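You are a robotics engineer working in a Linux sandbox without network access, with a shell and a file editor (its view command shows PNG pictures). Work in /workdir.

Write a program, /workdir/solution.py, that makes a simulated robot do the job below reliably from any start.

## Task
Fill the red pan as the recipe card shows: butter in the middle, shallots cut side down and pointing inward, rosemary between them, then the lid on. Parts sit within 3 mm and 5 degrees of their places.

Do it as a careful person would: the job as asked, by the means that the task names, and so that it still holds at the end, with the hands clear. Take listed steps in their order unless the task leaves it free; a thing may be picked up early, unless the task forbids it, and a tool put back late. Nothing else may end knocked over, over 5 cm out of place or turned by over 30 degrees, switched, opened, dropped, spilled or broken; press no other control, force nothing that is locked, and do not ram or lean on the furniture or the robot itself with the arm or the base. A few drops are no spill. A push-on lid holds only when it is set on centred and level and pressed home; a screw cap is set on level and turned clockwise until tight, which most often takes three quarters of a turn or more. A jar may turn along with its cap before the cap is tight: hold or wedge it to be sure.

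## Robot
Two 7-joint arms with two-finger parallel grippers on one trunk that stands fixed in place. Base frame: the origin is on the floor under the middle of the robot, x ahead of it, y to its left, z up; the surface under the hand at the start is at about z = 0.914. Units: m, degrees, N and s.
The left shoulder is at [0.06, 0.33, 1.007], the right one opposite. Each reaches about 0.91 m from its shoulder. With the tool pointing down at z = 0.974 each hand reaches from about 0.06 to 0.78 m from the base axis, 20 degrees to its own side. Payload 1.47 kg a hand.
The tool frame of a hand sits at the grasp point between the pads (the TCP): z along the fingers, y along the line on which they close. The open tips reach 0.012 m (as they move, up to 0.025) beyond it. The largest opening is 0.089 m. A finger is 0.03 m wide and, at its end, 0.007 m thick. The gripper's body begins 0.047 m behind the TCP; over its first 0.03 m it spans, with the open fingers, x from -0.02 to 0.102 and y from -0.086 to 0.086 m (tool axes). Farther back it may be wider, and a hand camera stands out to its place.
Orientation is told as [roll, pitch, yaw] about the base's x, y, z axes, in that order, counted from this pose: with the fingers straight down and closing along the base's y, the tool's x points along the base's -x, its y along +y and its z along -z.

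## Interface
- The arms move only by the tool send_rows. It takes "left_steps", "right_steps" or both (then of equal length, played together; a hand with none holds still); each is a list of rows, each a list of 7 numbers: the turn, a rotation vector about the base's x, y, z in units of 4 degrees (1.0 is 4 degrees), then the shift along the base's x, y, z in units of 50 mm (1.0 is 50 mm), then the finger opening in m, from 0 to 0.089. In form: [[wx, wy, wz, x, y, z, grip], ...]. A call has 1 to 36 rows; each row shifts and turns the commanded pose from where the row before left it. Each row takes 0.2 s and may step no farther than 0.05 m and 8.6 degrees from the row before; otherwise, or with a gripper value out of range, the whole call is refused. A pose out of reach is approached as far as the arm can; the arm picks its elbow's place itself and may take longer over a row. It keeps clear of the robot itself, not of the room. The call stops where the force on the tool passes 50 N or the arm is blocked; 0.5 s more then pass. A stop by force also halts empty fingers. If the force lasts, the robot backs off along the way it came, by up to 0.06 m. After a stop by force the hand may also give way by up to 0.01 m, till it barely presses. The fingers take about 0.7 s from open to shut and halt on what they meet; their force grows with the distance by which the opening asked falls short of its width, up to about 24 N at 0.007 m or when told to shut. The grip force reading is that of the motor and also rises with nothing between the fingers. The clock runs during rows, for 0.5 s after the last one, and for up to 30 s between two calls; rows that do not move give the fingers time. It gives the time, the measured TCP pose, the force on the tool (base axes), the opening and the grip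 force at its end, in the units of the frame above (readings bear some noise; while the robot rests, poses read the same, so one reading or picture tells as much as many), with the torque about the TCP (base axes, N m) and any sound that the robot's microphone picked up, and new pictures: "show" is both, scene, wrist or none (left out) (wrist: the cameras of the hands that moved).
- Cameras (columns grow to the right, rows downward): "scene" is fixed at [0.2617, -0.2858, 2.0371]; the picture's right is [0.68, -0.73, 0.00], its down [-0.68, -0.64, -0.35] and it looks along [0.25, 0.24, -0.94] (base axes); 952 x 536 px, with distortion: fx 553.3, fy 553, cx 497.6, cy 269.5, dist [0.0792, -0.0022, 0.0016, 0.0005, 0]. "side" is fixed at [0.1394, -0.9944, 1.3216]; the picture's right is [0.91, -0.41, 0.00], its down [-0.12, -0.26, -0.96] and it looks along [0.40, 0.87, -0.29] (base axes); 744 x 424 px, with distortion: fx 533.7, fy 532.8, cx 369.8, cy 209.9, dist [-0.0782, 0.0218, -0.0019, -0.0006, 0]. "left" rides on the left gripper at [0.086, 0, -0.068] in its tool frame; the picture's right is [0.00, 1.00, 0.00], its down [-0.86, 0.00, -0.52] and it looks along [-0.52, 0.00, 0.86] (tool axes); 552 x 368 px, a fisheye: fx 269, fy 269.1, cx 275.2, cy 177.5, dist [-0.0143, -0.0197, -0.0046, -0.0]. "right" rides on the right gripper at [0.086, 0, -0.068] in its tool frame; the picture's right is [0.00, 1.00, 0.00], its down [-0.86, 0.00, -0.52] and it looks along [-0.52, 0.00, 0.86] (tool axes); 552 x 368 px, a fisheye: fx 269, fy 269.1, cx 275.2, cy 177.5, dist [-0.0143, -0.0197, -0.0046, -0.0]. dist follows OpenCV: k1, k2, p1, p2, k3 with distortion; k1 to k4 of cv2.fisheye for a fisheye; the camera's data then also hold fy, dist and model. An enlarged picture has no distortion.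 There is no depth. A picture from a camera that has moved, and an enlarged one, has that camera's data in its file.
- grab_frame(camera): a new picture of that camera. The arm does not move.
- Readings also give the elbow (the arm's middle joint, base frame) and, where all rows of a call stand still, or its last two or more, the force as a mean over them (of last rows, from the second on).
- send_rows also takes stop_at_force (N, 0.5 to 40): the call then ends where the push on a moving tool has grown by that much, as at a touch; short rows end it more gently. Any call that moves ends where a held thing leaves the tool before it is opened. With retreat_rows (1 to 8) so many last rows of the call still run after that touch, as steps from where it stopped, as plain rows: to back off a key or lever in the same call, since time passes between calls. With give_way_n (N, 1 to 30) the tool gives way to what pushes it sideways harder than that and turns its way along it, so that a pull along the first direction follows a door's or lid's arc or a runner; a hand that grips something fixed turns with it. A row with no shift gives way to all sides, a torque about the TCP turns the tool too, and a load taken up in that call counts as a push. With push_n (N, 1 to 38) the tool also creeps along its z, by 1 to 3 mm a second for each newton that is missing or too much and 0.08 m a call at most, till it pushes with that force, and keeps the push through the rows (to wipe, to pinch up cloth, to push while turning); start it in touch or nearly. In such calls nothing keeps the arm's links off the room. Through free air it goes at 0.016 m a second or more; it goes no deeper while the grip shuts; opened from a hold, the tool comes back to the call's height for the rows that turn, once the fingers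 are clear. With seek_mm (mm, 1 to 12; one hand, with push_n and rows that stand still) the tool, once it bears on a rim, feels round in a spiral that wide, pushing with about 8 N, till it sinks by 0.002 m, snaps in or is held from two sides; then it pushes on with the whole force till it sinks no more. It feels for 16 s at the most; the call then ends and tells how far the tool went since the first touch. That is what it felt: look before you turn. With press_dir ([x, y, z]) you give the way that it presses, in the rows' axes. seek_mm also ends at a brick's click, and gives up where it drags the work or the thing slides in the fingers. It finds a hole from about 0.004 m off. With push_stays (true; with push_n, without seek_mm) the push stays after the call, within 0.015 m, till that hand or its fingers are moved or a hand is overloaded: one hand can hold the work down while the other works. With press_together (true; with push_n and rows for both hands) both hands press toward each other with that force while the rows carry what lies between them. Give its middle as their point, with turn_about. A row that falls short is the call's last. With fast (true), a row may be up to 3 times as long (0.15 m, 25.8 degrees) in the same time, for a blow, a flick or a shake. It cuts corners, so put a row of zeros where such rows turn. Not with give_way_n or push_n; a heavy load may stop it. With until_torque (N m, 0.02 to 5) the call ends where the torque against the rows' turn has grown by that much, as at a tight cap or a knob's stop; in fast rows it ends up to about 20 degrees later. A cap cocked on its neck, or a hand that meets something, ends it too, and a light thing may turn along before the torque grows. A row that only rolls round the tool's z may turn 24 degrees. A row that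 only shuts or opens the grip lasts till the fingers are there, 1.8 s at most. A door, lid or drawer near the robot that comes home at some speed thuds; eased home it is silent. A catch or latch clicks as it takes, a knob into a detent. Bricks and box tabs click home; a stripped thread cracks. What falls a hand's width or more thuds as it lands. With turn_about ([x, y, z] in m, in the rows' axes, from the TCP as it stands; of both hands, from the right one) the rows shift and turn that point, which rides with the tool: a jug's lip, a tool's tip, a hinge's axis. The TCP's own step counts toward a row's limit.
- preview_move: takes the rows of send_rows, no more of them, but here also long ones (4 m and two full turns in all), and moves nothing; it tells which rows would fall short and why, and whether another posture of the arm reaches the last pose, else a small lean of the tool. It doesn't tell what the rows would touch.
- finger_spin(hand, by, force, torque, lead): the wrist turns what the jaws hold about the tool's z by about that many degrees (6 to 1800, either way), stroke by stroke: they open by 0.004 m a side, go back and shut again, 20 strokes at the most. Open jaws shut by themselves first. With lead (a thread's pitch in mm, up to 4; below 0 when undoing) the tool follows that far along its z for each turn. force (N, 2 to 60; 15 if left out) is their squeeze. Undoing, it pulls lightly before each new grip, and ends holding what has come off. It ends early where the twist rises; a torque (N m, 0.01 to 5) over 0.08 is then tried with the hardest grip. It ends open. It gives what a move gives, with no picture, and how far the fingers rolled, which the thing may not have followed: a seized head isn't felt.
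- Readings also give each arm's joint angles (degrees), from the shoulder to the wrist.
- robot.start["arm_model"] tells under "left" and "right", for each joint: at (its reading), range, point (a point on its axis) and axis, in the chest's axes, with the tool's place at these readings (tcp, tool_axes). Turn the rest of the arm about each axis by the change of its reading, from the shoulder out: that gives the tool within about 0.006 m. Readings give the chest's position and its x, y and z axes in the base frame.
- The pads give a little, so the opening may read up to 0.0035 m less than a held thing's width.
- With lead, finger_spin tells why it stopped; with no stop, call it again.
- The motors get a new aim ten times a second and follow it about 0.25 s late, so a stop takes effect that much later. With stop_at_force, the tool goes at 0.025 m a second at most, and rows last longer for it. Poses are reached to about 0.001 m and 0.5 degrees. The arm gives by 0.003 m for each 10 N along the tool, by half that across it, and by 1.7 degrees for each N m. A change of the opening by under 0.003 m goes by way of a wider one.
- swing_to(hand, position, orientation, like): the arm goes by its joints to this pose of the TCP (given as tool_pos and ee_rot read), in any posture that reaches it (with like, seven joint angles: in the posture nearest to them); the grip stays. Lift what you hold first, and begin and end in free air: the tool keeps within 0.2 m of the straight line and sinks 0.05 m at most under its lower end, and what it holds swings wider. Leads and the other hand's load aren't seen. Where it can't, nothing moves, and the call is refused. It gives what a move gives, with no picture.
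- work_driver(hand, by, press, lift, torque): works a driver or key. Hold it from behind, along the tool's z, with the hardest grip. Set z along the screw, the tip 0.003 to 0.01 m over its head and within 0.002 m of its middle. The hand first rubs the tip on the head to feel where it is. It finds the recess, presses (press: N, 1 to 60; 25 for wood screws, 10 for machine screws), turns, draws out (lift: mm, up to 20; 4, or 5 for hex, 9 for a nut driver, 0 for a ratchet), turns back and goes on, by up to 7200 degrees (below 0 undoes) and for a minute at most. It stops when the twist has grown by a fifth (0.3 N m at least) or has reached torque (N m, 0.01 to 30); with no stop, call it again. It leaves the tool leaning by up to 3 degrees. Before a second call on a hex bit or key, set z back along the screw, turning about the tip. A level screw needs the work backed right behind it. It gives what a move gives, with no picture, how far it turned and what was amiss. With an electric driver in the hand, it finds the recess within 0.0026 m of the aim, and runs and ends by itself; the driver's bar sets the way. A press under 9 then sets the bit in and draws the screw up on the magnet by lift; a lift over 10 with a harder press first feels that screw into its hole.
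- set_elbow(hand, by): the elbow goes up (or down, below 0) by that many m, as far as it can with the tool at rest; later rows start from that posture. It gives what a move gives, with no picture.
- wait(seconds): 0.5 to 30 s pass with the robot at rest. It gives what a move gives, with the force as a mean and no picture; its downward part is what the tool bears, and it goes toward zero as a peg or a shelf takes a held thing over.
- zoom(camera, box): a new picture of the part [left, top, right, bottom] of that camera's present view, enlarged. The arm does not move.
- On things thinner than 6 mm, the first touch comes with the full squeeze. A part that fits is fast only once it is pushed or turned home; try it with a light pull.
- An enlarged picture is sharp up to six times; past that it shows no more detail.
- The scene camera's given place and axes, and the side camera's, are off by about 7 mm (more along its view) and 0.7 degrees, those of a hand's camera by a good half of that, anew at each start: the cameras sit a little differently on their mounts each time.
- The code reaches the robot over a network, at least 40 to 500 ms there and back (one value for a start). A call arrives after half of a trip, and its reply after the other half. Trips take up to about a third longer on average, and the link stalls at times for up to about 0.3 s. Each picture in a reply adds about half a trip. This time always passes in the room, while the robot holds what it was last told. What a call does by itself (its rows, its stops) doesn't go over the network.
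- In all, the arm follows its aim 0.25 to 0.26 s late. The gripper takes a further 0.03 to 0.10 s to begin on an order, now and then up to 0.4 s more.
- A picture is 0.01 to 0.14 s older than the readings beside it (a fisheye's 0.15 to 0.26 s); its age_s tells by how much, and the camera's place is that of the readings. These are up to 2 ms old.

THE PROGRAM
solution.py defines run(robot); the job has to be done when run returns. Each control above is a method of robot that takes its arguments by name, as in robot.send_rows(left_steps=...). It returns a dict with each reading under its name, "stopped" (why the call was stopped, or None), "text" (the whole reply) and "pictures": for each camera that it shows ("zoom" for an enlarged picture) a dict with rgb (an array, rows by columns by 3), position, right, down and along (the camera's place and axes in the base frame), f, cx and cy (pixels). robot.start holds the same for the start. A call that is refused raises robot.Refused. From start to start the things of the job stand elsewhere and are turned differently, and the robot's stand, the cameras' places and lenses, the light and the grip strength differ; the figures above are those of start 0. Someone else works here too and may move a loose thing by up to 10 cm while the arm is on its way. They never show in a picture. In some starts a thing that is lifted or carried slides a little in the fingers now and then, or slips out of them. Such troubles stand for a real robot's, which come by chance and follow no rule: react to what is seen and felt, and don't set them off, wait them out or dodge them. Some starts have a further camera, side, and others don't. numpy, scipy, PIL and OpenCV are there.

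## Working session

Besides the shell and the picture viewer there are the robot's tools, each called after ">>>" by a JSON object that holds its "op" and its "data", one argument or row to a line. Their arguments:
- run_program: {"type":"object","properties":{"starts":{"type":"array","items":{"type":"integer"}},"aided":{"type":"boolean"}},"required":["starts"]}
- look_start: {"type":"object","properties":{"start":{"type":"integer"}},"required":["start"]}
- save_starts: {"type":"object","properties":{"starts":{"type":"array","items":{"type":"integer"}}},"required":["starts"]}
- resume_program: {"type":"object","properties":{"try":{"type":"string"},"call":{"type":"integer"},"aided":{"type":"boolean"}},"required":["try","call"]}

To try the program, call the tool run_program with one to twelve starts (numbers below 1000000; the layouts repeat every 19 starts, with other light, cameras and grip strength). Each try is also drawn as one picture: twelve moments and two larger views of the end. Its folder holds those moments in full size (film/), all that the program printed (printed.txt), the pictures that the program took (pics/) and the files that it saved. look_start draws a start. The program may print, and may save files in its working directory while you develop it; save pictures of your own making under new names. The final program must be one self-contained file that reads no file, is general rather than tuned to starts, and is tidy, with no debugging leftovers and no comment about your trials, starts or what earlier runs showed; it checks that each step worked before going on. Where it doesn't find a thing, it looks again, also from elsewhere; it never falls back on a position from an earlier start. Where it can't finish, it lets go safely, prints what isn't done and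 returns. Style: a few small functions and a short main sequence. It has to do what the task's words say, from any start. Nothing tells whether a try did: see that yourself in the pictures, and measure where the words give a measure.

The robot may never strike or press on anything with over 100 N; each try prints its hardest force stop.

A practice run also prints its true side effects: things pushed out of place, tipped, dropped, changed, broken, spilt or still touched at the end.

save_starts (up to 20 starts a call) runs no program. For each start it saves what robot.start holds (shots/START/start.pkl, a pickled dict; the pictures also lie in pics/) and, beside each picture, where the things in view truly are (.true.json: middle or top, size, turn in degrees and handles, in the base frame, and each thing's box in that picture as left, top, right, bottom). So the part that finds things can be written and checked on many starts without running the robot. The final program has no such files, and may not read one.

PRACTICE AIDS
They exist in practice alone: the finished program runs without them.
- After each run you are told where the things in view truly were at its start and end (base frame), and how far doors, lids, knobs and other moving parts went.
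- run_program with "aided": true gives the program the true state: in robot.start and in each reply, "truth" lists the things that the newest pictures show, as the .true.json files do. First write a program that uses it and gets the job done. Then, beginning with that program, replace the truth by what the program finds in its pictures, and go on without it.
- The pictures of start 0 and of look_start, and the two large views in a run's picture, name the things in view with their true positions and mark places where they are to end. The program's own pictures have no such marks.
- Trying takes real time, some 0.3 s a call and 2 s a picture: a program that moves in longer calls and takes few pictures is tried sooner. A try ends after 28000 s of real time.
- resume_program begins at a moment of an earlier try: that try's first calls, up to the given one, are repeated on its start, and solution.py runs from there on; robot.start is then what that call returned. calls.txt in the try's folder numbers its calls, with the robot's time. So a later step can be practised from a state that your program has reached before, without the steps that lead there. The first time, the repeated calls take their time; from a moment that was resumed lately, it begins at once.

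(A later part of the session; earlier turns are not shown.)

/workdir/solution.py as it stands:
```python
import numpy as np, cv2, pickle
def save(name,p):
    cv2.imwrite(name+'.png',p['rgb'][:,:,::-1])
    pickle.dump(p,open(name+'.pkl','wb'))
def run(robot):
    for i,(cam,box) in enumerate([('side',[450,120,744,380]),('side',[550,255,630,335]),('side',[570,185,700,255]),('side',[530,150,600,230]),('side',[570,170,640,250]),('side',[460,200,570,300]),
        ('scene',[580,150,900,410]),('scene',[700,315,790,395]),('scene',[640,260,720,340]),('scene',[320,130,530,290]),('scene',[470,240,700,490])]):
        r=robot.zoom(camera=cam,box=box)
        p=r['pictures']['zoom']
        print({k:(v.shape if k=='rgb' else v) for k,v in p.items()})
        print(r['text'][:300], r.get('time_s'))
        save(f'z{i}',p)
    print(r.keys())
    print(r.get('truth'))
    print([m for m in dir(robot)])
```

View /workdir/runs/003_start7/pics/000_scene.png

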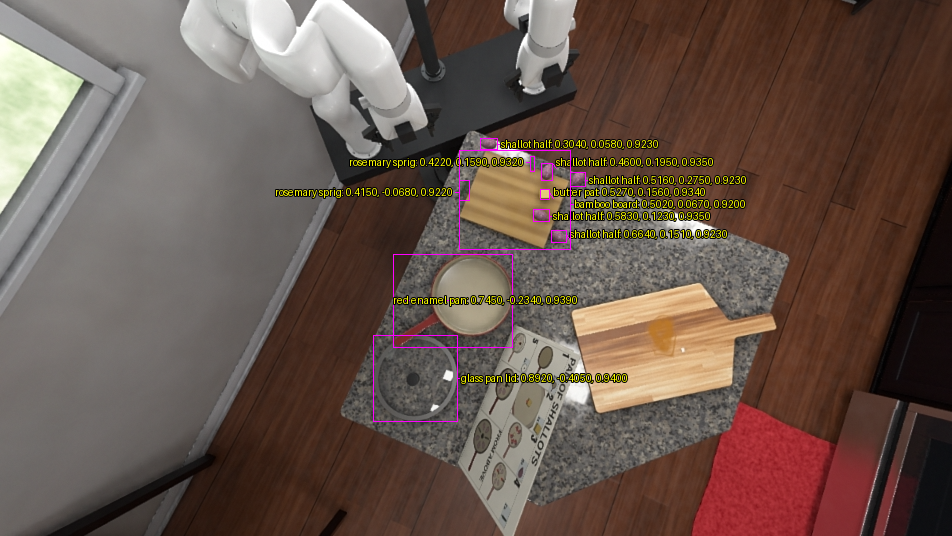

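View /workdir/runs/002_start0/film.png

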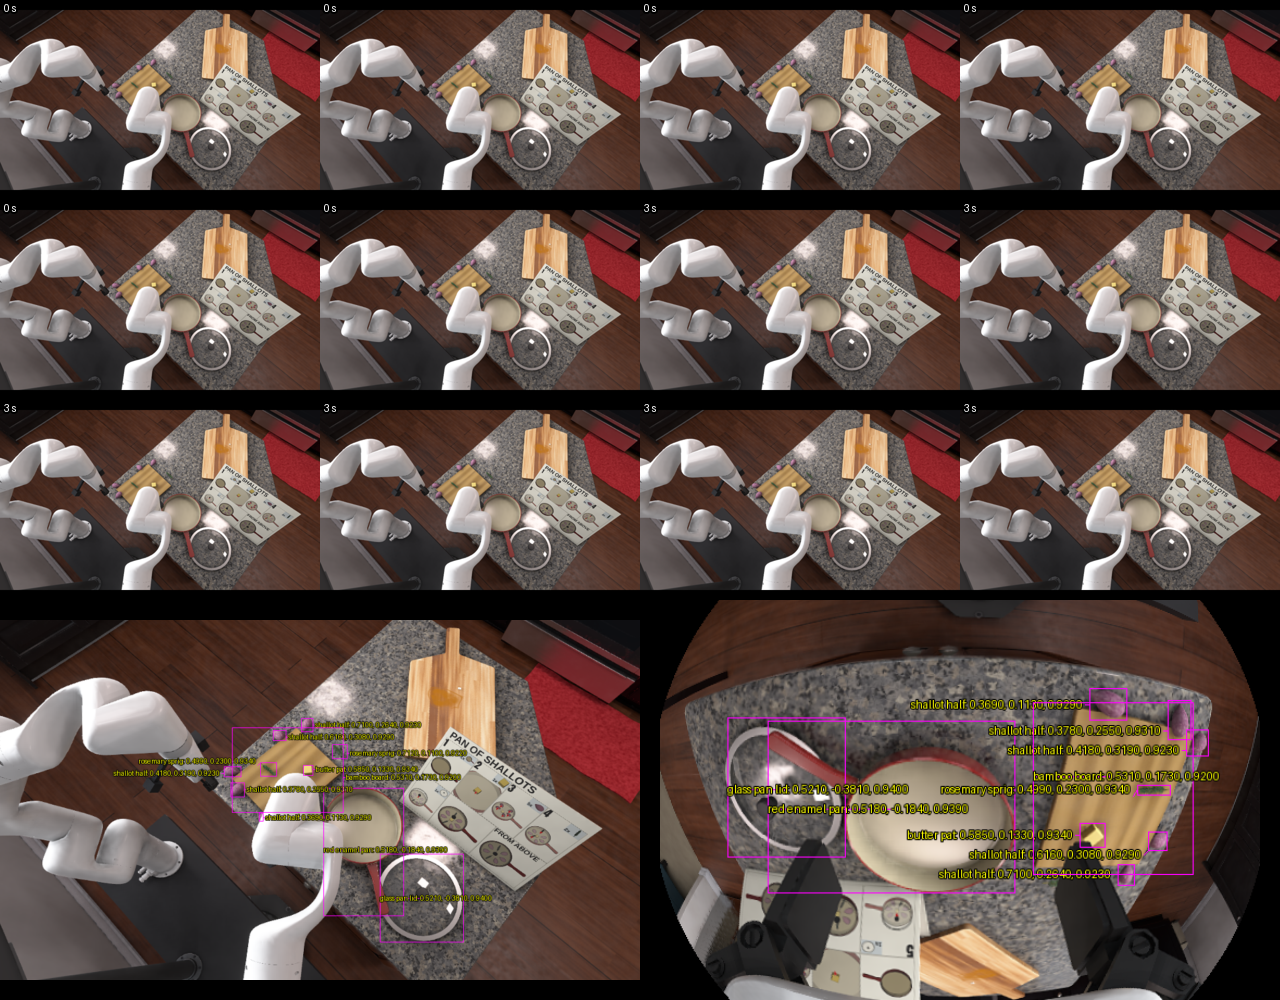

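View /workdir/runs/002_start0/z6.png

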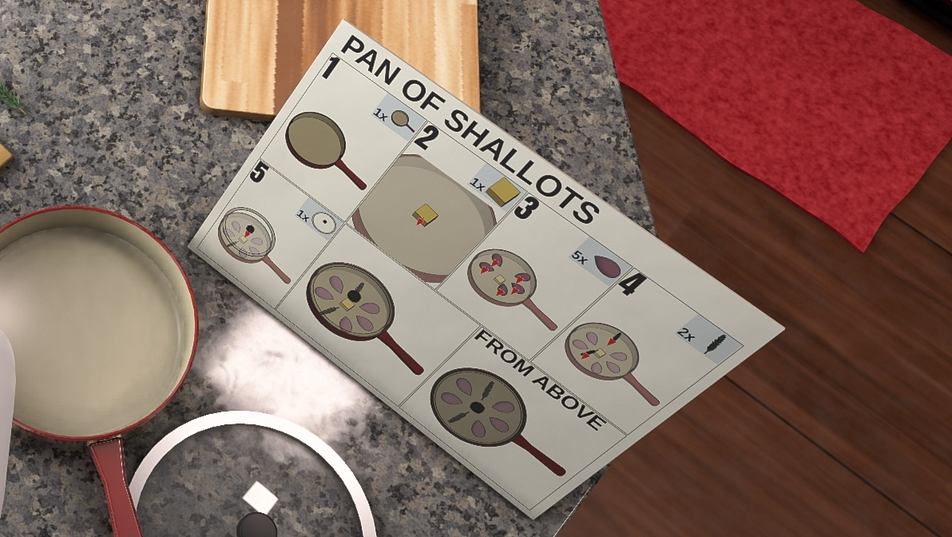

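View /workdir/runs/002_start0/z7.png

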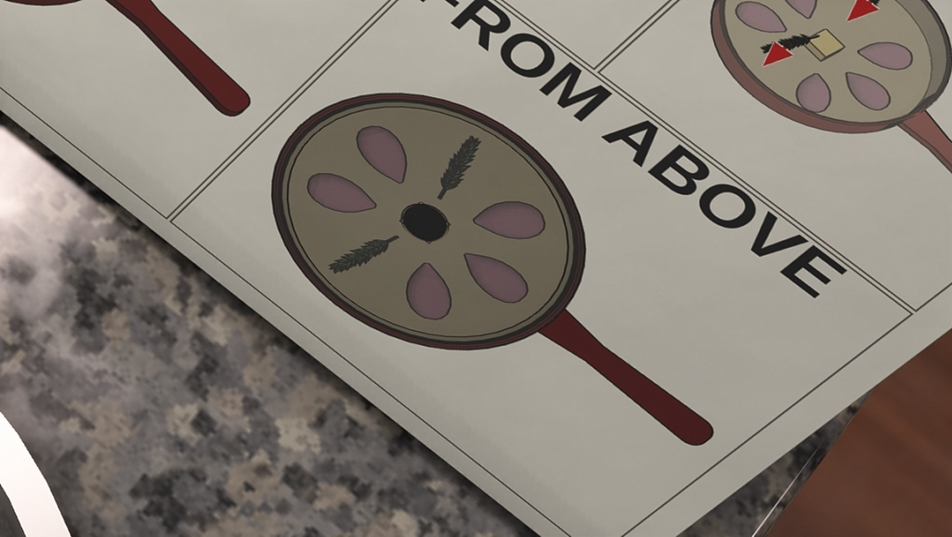

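View /workdir/runs/002_start0/z9.png

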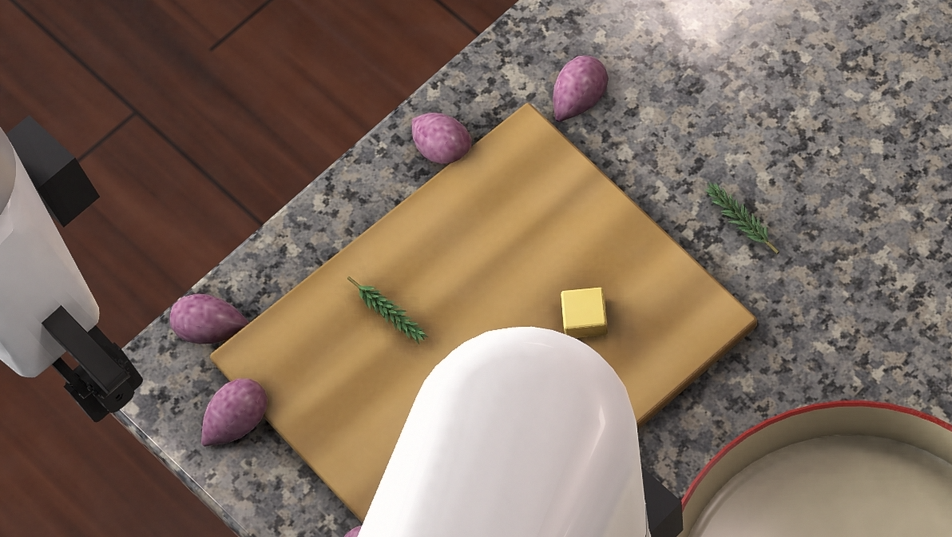

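```bash
cd /workdir; cat > tmp/cardall.py <<'E'
import cv2,numpy as np,pickle
ref=cv2.imread('runs/002_start0/z6.png')
src=np.float32([[345,19],[785,328],[533,519],[188,244]])
W,H=900,560
M=cv2.getPerspectiveTransform(src,np.float32([[0,0],[W,0],[W,H],[0,H]]))
card=cv2.warpPerspective(ref,M,(W,H),flags=cv2.INTER_CUBIC)
cv2.imwrite('tmp/card.png',card)
sift=cv2.SIFT_create()
k0,d0=sift.detectAndCompute(cv2.cvtColor(card,6),None)
outs=[]
for s in range(19):
    st=pickle.load(open(f'shots/{s}/start.pkl','rb'))
    best=None
    for c in ['scene','side']:
        p=st['pictures'][c]
        K=np.array([[p['f'],0,p['cx']],[0,p['fy'],p['cy']],[0,0,1]])
        im=cv2.undistort(np.ascontiguousarray(p['rgb'][:,:,::-1]),K,p['dist'])
        im=cv2.resize(im,None,fx=3,fy=3,interpolation=cv2.INTER_CUBIC)
        k,d=sift.detectAndCompute(cv2.cvtColor(im,6),None)
        m=[a for a,b in cv2.BFMatcher().knnMatch(d0,d,2) if a.distance<.8*b.distance]
        if len(m)<8: continue
        Hm,inl=cv2.findHomography(np.float32([k[a.trainIdx].pt for a in m]),np.float32([k0[a.queryIdx].pt for a in m]),cv2.RANSAC,4)
        if Hm is None: continue
        if best is None or inl.sum()>best[0]: best=(inl.sum(),cv2.warpPerspective(im,Hm,(W,H)))
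    o=cv2.resize(best[1],(450,280),interpolation=cv2.INTER_AREA) if best else np.zeros((280,450,3),np.uint8)
    cv2.putText(o,f'{s}',(380,25),0,.8,(0,0,255),2)
    outs.append(o)
outs.append(outs[0]*0)
cv2.imwrite('tmp/cards.png',np.vstack([np.hstack(outs[i:i+4]) for i in range(0,20,4)]))
E
python3 tmp/cardall.py
```

```text
(no output)
```

View /workdir/tmp/cards.png

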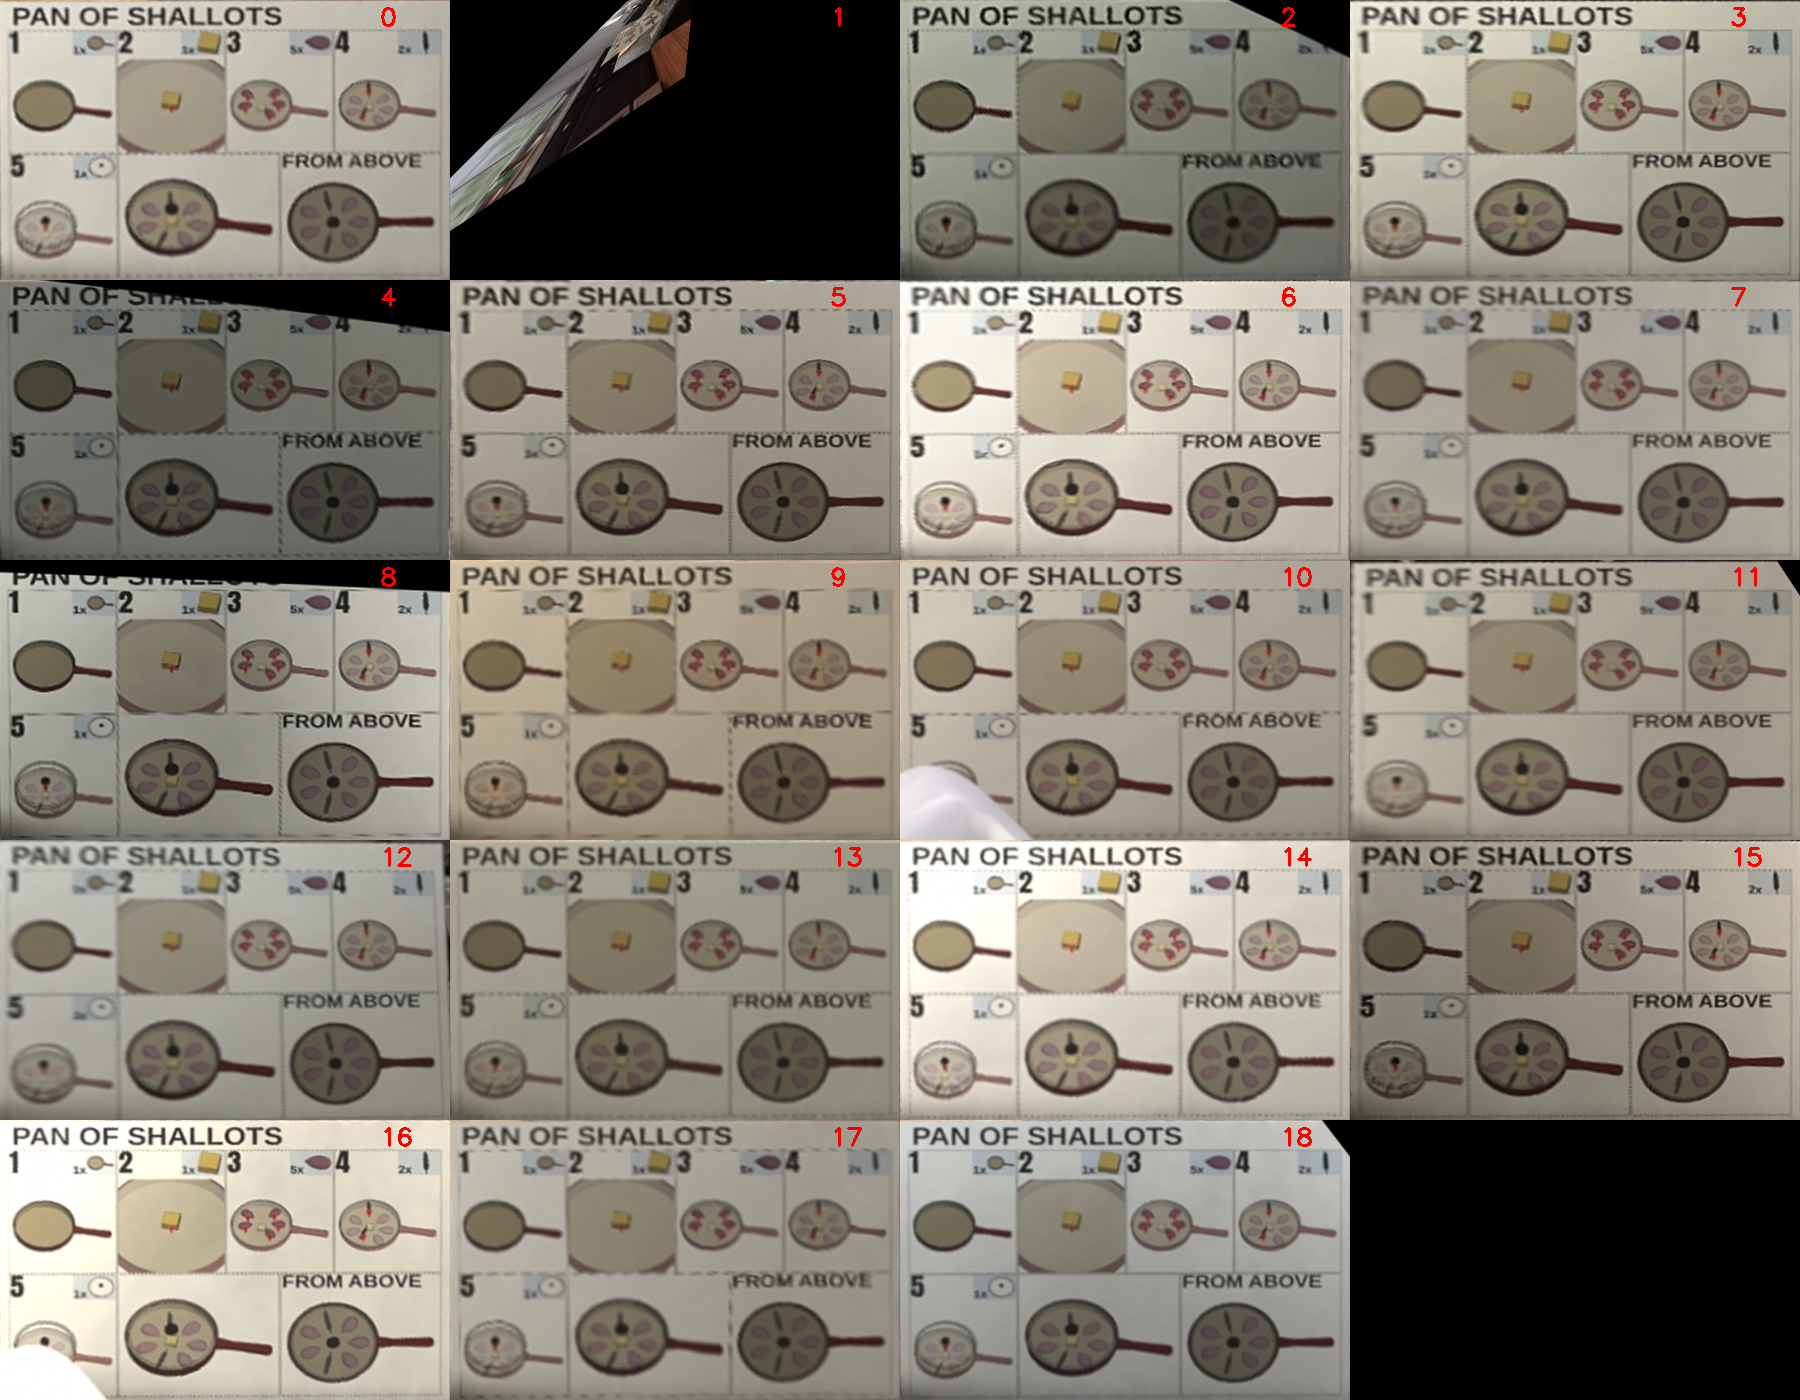

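```bash
cd /workdir; cat > tmp/rect.py <<'E'
import cv2,numpy as np,pickle
def load(n): return pickle.load(open(f'runs/002_start0/z{n}.pkl','rb'))
def Kof(p): return np.array([[p['f'],0,p['cx']],[0,p['f'],p['cy']],[0,0,1]])
p6=load(6)
src=np.float64([[345,19],[785,328],[533,519],[188,244]])
rays=(np.linalg.inv(Kof(p6))@np.c_[src,np.ones(4)].T).T
A=np.c_[rays[1],-rays[2],rays[3]]
d=np.linalg.solve(A,rays[0]); P=np.array([rays[0],rays[1]*d[0],rays[2]*d[1],rays[3]*d[2]])
u=P[1]-P[0];v=P[3]-P[0]
print('aspect',np.linalg.norm(u)/np.linalg.norm(v),'cos',u@v/np.linalg.norm(u)/np.linalg.norm(v))
R=np.array([p6['right'],p6['down'],p6['along']]).T
W=(R@P.T).T; s=(0.914-p6['position'][2])/W[2,2]; print(p6['position']+W*s, np.linalg.norm(u)*s,np.linalg.norm(v)*s)
asp=np.linalg.norm(u)/np.linalg.norm(v)
Wp=3600;Hp=Wp/asp
for n in (7,8,6):
    p=load(n)
    Hm=Kof(p)@np.c_[u/Wp,v/Hp,P[0]]
    im=cv2.warpPerspective(p['rgb'][:,:,::-1].copy(),Hm,(Wp,int(Hp)),flags=cv2.INTER_CUBIC|cv2.WARP_INVERSE_MAP)
    cv2.imwrite(f'tmp/r{n}.png',im)
a=cv2.imread('tmp/r7.png')[int(Hp*.56):,2200:]; b=cv2.imread('tmp/r8.png')[int(Hp*.56):,900:2300]
cv2.imwrite('tmp/ra.png',np.clip(np.vstack([a,b])*1.4,0,255).astype(np.uint8))
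E
python3 tmp/rect.py
```

```text
aspect 1.4139131356367323 cos -0.013333159962165188
[[ 0.86684133 -0.14611234  1.15955016]
 [ 0.87297172 -0.56831962  1.169183  ]
 [ 0.71770188 -0.57241238  0.914     ]
 [ 0.71157149 -0.15020511  0.90436716]] 0.42236536516821427 0.2987208722535908
```

View /workdir/tmp/ra.png

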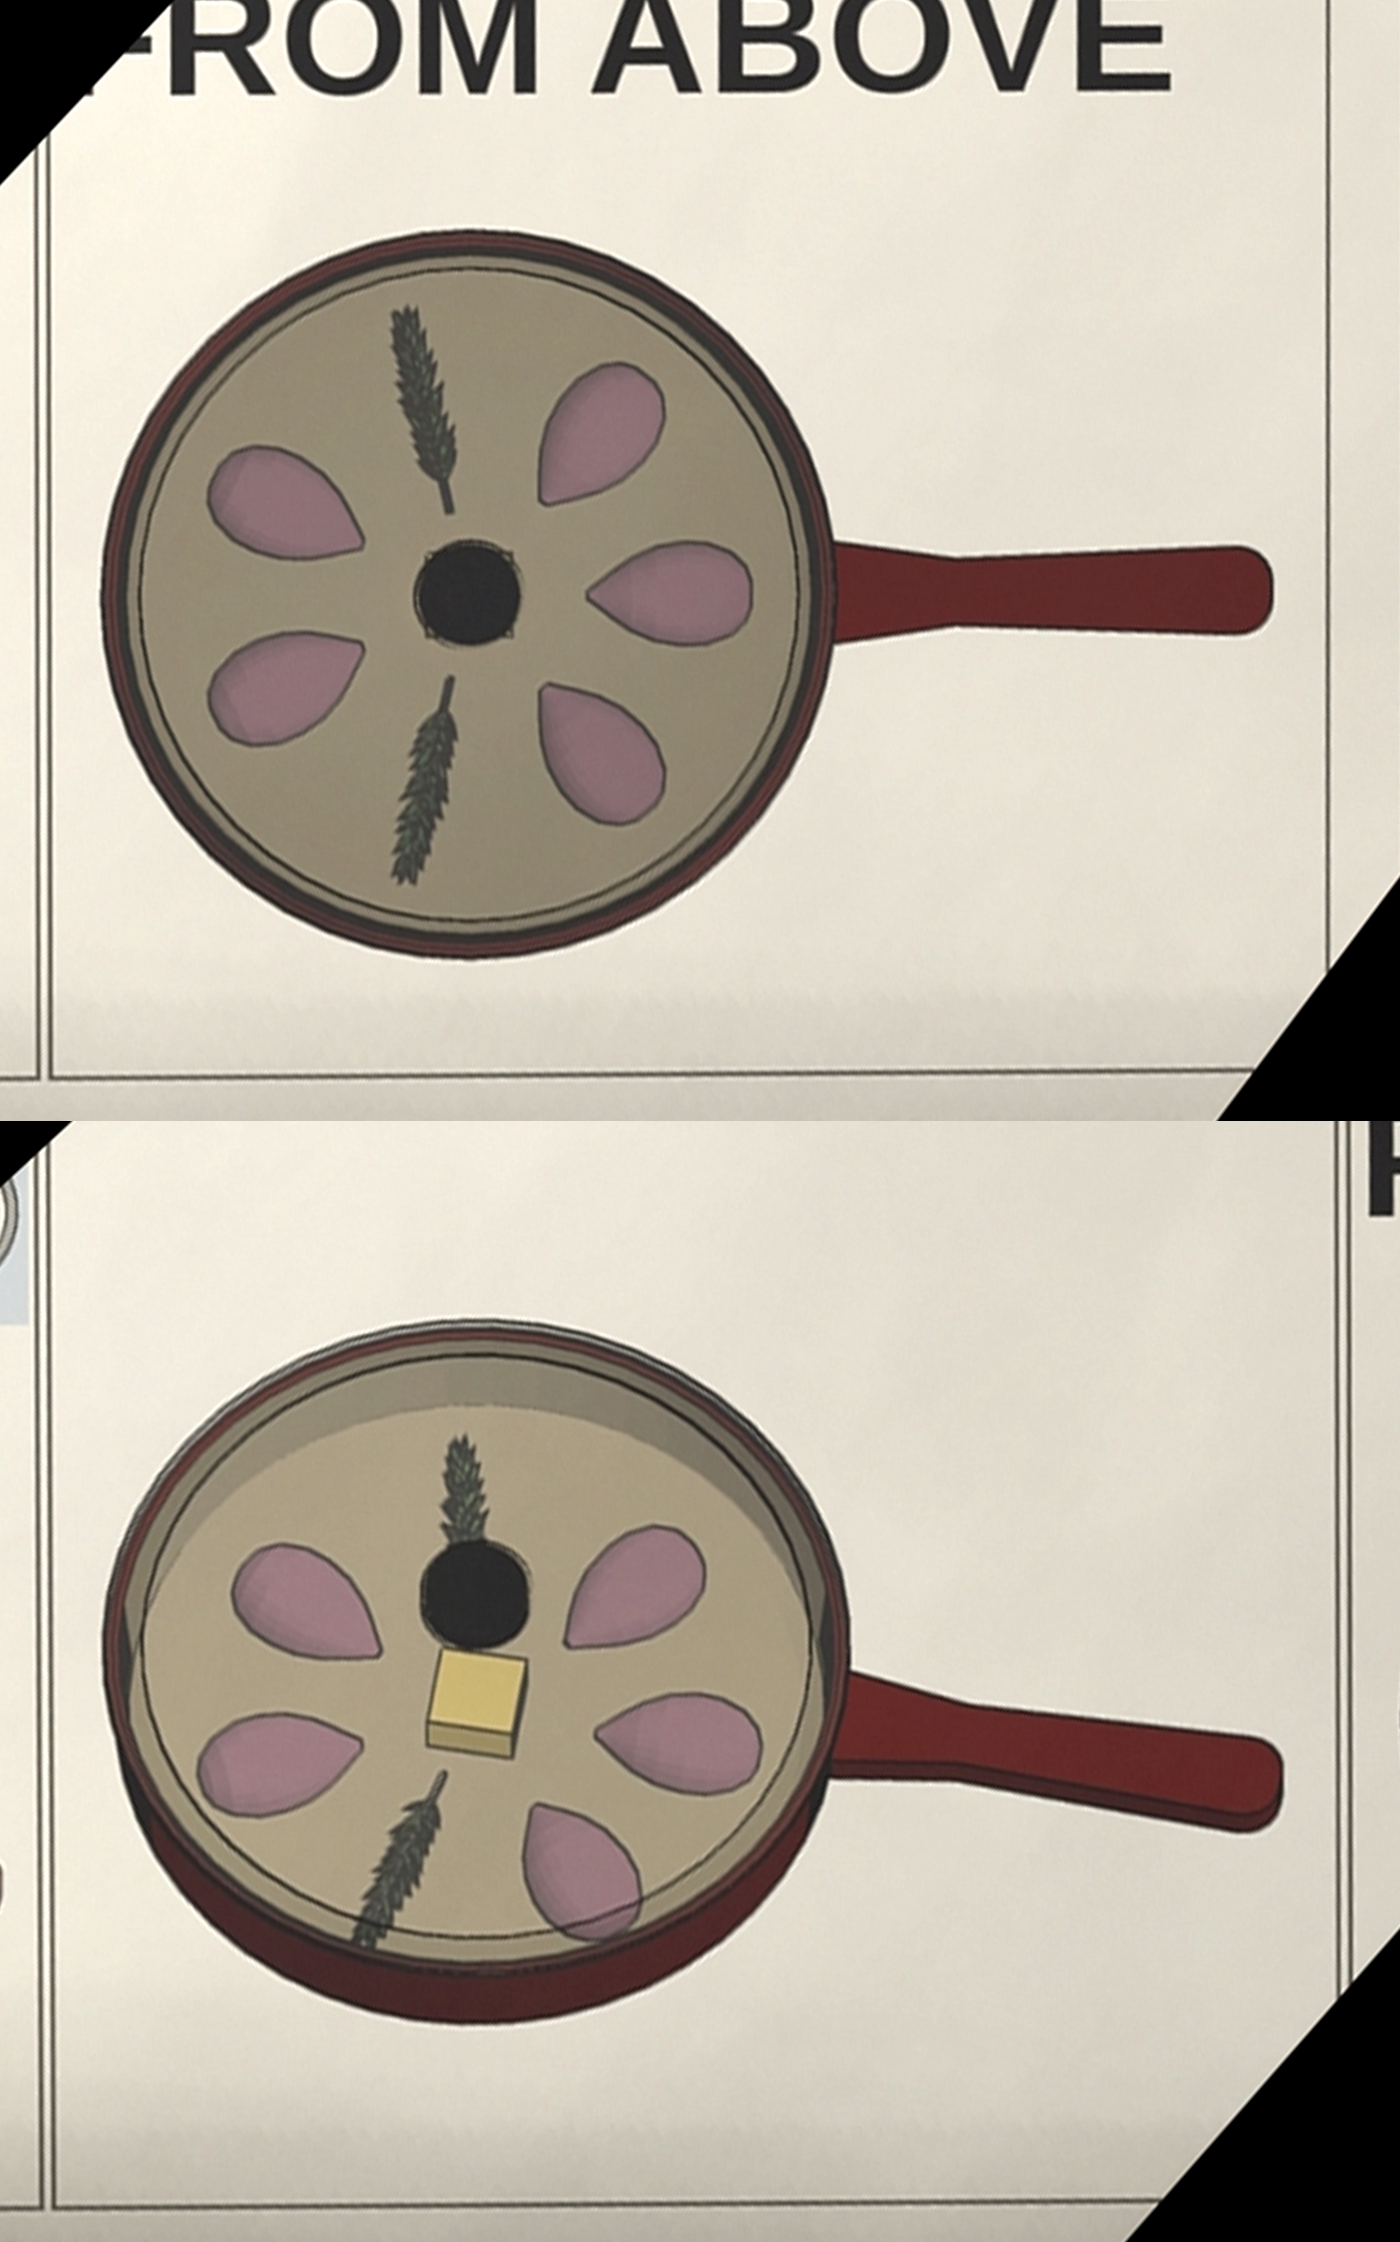

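```bash
cd /workdir; cat > tmp/explib.py <<'E'
import numpy as np, cv2, pickle
from scipy.spatial.transform import Rotation as Rot
R0=np.diag([-1.,1,-1])
LOG=[]
def rot(yaw,pitch=0,roll=0):
    return Rot.from_euler('ZYX',[yaw,pitch,roll],degrees=True).as_matrix()@R0
class H:
    def __init__(s,robot,n):
        s.r=robot;s.n=n;s.upd(robot.start);s.grip=0.089;s.yaw=0
    def upd(s,r):
        s.last=r
        s.p=np.array(r[s.n+'_tool_pos']);s.R=Rot.from_euler('xyz',r[s.n+'_ee_rot'],degrees=True).as_matrix()@R0
    def info(s,tag=''):
        r=s.last;n=s.n
        print(tag,r['time_s'],r[n+'_tool_pos'],r[n+'_ee_rot'],'F',r[n+'_ft_force'],'w',r[n+'_width'],r[n+'_grip_force'],r[n+'_joint angles'],r['stopped'])
    def rows(s,p,yaw,pitch=0,step=0.04,roll=0):
        p=np.array(p,float)
        n=int(max(1,np.ceil(np.linalg.norm(p-s.p)/step),np.ceil(abs(yaw-s.yaw)/7.5)))
        T0=Rot.from_matrix(rot(s.yaw).T@s.R).as_rotvec();T1=Rot.from_matrix(rot(yaw).T@rot(yaw,pitch,roll)).as_rotvec()
        n=int(max(n,np.ceil(np.hypot(np.degrees(np.linalg.norm(T1-T0)),yaw-s.yaw)/7.5)))
        rows=[];Rp=s.R
        for i in range(1,n+1):
            t=i/n;R=rot(s.yaw+(yaw-s.yaw)*t)@Rot.from_rotvec(T0+(T1-T0)*t).as_matrix()
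            w=Rot.from_matrix(R@Rp.T).as_rotvec(degrees=True)/4;Rp=R
            rows.append([*map(float,w),*map(float,(p-s.p)/n/0.05),s.grip])
        return rows
    def go(s,p,yaw=None,pitch=0,step=0.04,roll=0,**kw):
        yaw=s.yaw if yaw is None else yaw
        rows=s.rows(p,yaw,pitch,step,roll)
        for i in range(0,len(rows),36):
            s.upd(s.r.send_rows(**{s.n+'_steps':rows[i:i+36]},**kw))
        s.yaw=yaw;s.info(f'go {np.round(p,4)} {yaw:.1f}')
    def g(s,w,n=1):
        s.grip=w;s.upd(s.r.send_rows(**{s.n+'_steps':[[0,0,0,0,0,0,w]]*n}));s.info(f'grip {w}')
    def pic(s,tag,box=None,cam=None):
        cam=cam or s.n
        r=s.r.zoom(camera=cam,box=box) if box else s.r.grab_frame(camera=cam)
        p=r['pictures']['zoom' if box else cam]
        LOG.append(dict(tag=tag,pic=p,p=s.p,R=s.R,hand=s.n,truth=r.get('truth'),w=s.last[s.n+'_width']))
        cv2.imwrite(f'x{len(LOG)-1:02d}_{tag}.png',p['rgb'][:,:,::-1])
        return r
def dump(): pickle.dump(LOG,open('log.pkl','wb'))
E
cat tmp/explib.py > solution.py; cat >> solution.py <<'E'
def run(robot):
    R=H(robot,'right');L=H(robot,'left')
    L.go([0.3,0.42,1.2],10)
    print(L.last['text'])
    r=robot.preview_move(right_steps=[[0,0,0,8,0,-4,0.08],[0,0,10,0,0,0,0.08],[0,0,10,-5,0,0,0.08]]);print(r)
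    r=robot.preview_move(right_steps=[[0,0,0,1,0,0,0.08]]);print(r)
    for i,(p,y) in enumerate([([0.47,-0.1,1.12],0),([0.47,-0.12,1.08],-45),([0.47,-0.1,1.14],-90),([0.45,-0.1,1.08],-135),([0.43,-0.1,1.12],-180),([0.45,-0.05,1.06],-230),([0.45,-0.05,1.12],-290)]):
        R.go(p,y); r=R.pic('cal')
    print(r['text'])
    R.go([0.56,-0.125,1.1],-90); R.go([0.56,-0.125,1.1]);R.go([0.56,-0.125,1.1]); R.pic('pan'); R.pic('panz',[100,20,452,300])
    R.g(0.03)
    R.go([0.56,-0.125,0.96]); R.go([0.56,-0.125,0.935],step=0.001,stop_at_force=3); print(R.last['text'])
    R.g(0.03,3); R.pic('panfloor')
    R.go([0.56,-0.125,1.03])
    R.go([0.41,-0.02,1.03])
    for w in (0.089,0.06,0.045,0.03,0.012):
        R.g(w); R.go([0.41,-0.02,0.948]); R.go([0.41,-0.02,0.92],step=0.001,stop_at_force=3); R.g(w,3)
        R.go([0.41,-0.02,0.95])
    R.g(0.089)
    R.go([0.41,-0.02,1.05])
    R.go([0.521,-0.381,1.08],-90); R.pic('lid')
    R.go([0.521,-0.381,1.0],-90); R.pic('lid'); R.pic('lidz',[200,150,350,260]);R.pic('lidside',[340,280,530,390],'side')
    R.go([0.521,-0.381,1.1],-90)
    for (p,y) in [([0.585,0.133,1.0],49),([0.499,0.23,1.0],92),([0.418,0.319,1.0],124),([0.378,0.255,1.0],175),([0.71,0.264,1.0],194)]:
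        L.go(p,y); L.pic('part'); L.pic('partz',[200,110,350,230])
    dump()
E
```

```text
(no output)
```

>>> {"op": "run_program", "data": {
  "starts": [0],
  "aided": true
}}

```text
start 0: the program ran to its end; ended at 100 s after 78 calls; force stops 0; side effects: none; picture: runs/004_start0/film.png
truly, at the start (base frame, m): red enamel pan middle [0.518, -0.184, 0.939], turned -125.0 degrees; butter pat middle [0.585, 0.133, 0.934], turned 139.0 degrees; shallot half middle [0.616, 0.308, 0.929], turned 90.0 degrees; shallot half middle [0.418, 0.319, 0.923], turned -56.0 degrees; shallot half middle [0.378, 0.255, 0.931], turned 175.0 degrees; shallot half middle [0.369, 0.113, 0.929], turned -110.0 degrees; shallot half middle [0.71, 0.264, 0.923], turned -166.0 degrees; rosemary sprig middle [0.499, 0.23, 0.934], turned -88.0 degrees; rosemary sprig middle [0.712, 0.11, 0.922], turned 85.0 degrees; glass pan lid middle [0.521, -0.381, 0.94], turned -62.0 degrees; bamboo board middle [0.531, 0.173, 0.92], turned -94.0 degrees
truly, at the end (base frame, m): red enamel pan middle [0.518, -0.184, 0.939], turned -125.0 degrees; butter pat middle [0.585, 0.133, 0.934], turned 139.0 degrees; shallot half middle [0.616, 0.308, 0.929], turned 90.0 degrees; shallot half middle [0.418, 0.319, 0.923], turned -56.0 degrees; shallot half middle [0.378, 0.255, 0.931], turned 175.0 degrees; shallot half middle [0.369, 0.113, 0.929], turned -110.0 degrees; shallot half middle [0.71, 0.264, 0.923], turned -166.0 degrees; rosemary sprig middle [0.499, 0.23, 0.934], turned -88.0 degrees; rosemary sprig middle [0.712, 0.11, 0.922], turned 85.0 degrees; glass pan lid middle [0.521, -0.381, 0.94], turned -62.0 degrees; bamboo board middle [0.531, 0.173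, 0.92], turned -94.0 degrees; recipe card middle [0.811, -0.359, 1.047], turned -89.0 degrees
truly, parts that move: island cupboard left door turns from 0 (shut) to 95 (open) degrees: 0 at the start, 0 to 0 on the way, 0 at the end
6 [0.4096, -0.0191, 0.9502] [-0.1, 0.0, -89.9] F [-0.1, 0.0, 0.6] w 0.0123 0.1 [22.3, 0.7, 19.4, 119.0, -0.2, 60.3, -48.3] None
go [ 0.41  -0.02   0.948] -90.0 72.5 [0.4099, -0.0214, 0.9481] [-0.1, 0.0, -89.9] F [-0.1, 0.0, -0.2] w 0.0123 0.1 [22.1, 0.6, 19.3, 119.5, -0.1, 60.0, -48.6] None
go [ 0.41 -0.02  0.92] -90.0 75.4 [0.4107, -0.0206, 0.9392] [-0.1, 0.0, -89.9] F [0.3, -0.9, 1.5] w 0.0123 0.1 [22.2, 1.4, 19.3, 120.1, -0.5, 58.6, -48.3] stopped in row 12 (right hand): the force on the tool changed by as much as was asked; the commanded pose now lies on the row's line, as far along as the tool got
grip 0.012 76.7 [0.4108, -0.0205, 0.9392] [-0.1, 0.0, -89.9] F [-0.9, -0.6, 0.4] w 0.0123 0.0 [22.2, 1.4, 19.3, 120.1, -0.5, 58.6, -48.3] None
go [ 0.41 -0.02  0.95] -90.0 77.7 [0.4096, -0.0201, 0.9491] [0.0, 0.0, -89.9] F [0.2, -0.2, -0.5] w 0.0123 0.0 [22.2, 0.7, 19.4, 119.2, -0.2, 60.1, -48.4] None
grip 0.089 79.2 [0.4099, -0.0201, 0.9493] [0.2, -0.2, -90.0] F [0.6, 0.3, -0.3] w 0.0886 0.1 [22.3, 0.7, 19.5, 119.2, -0.6, 60.2, -47.9] None
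go [ 0.41 -0.02  1.05] -90.0 80.5 [0.4101, -0.0196, 1.0501] [0.1, 0.3, -90.0] F [0.1, 0.0, -0.1] w 0.0886 0.0 [21.9, -2.7, 19.1, 106.2, 1.0, 76.1, -49.3] None
go [ 0.521 -0.381  1.08 ] -90.0 83.2 [0.5215, -0.3804, 1.0816] [-0.2, 0.1, -90.2] F [-0.2, 0.4, 0.5] w 0.0886 0.0 [2.0, -2.7, -8.1, 101.0, -0.3, 81.7, -95.8] None
go [ 0.521 -0.381  1.   ] -90.0 84.6 [0.5222, -0.3812, 0.9994] [0.0, -0.4, -90.2] F [-0.8, 0.3, -0.9] w 0.0886 0.0 [1.9, -2.0, -8.0, 113.9, -0.7, 68.1, -95.5] None
go [ 0.521 -0.381  1.1  ] -90.0 86.6 [0.5203, -0.3804, 1.0991] [0.1, 0.0, -89.7] F [0.7, -0.2, 0.1] w 0.0886 0.1 [1.9, -2.9, -7.9, 98.5, -0.4, 84.2, -96.2] None
go [0.585 0.133 1.   ] 49.0 89.9 [0.5858, 0.1318, 0.9982] [0.1, 0.3, 48.9] F [-0.1, 0.0, -0.6] w 0.0887 0.0 [46.6, 19.5, -31.5, 89.8, 10.7, 73.9, -117.4] None
go [0.499 0.23  1.   ] 92.0 92.3 [0.4973, 0.2315, 1.0008] [-0.1, -0.3, 92.3] F [-1.0, 0.5, 0.2] w 0.0887 0.2 [49.4, -6.3, -35.0, 117.0, -4.3, 68.2, -71.6] None
go [0.418 0.319 1.   ] 124.0 94.6 [0.4196, 0.3182, 1.0012] [-0.1, 0.2, 123.9] F [-0.6, 0.2, 0.5] w 0.0887 0.1 [40.6, -27.7, -33.0, 133.1, -15.4, 71.0, -40.3] None
go [0.378 0.255 1.   ] 175.0 97.1 [0.377, 0.2551, 0.9987] [0.2, 0.1, 174.8] F [0.9, 0.2, 0.1] w 0.0887 0.1 [32.5, -31.1, -16.1, 139.2, -8.6, 70.9, 16.2] None
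go [0.71  0.264 1.   ] 194.0 100.0 [0.7117, 0.264, 1.0] [-0.2, -0.1, -165.9] F [0.5, -0.6, 0.2] w 0.0887 0.0 [18.0, 43.2, -24.3, 52.2, 16.2, 87.5, 13.1] None
```

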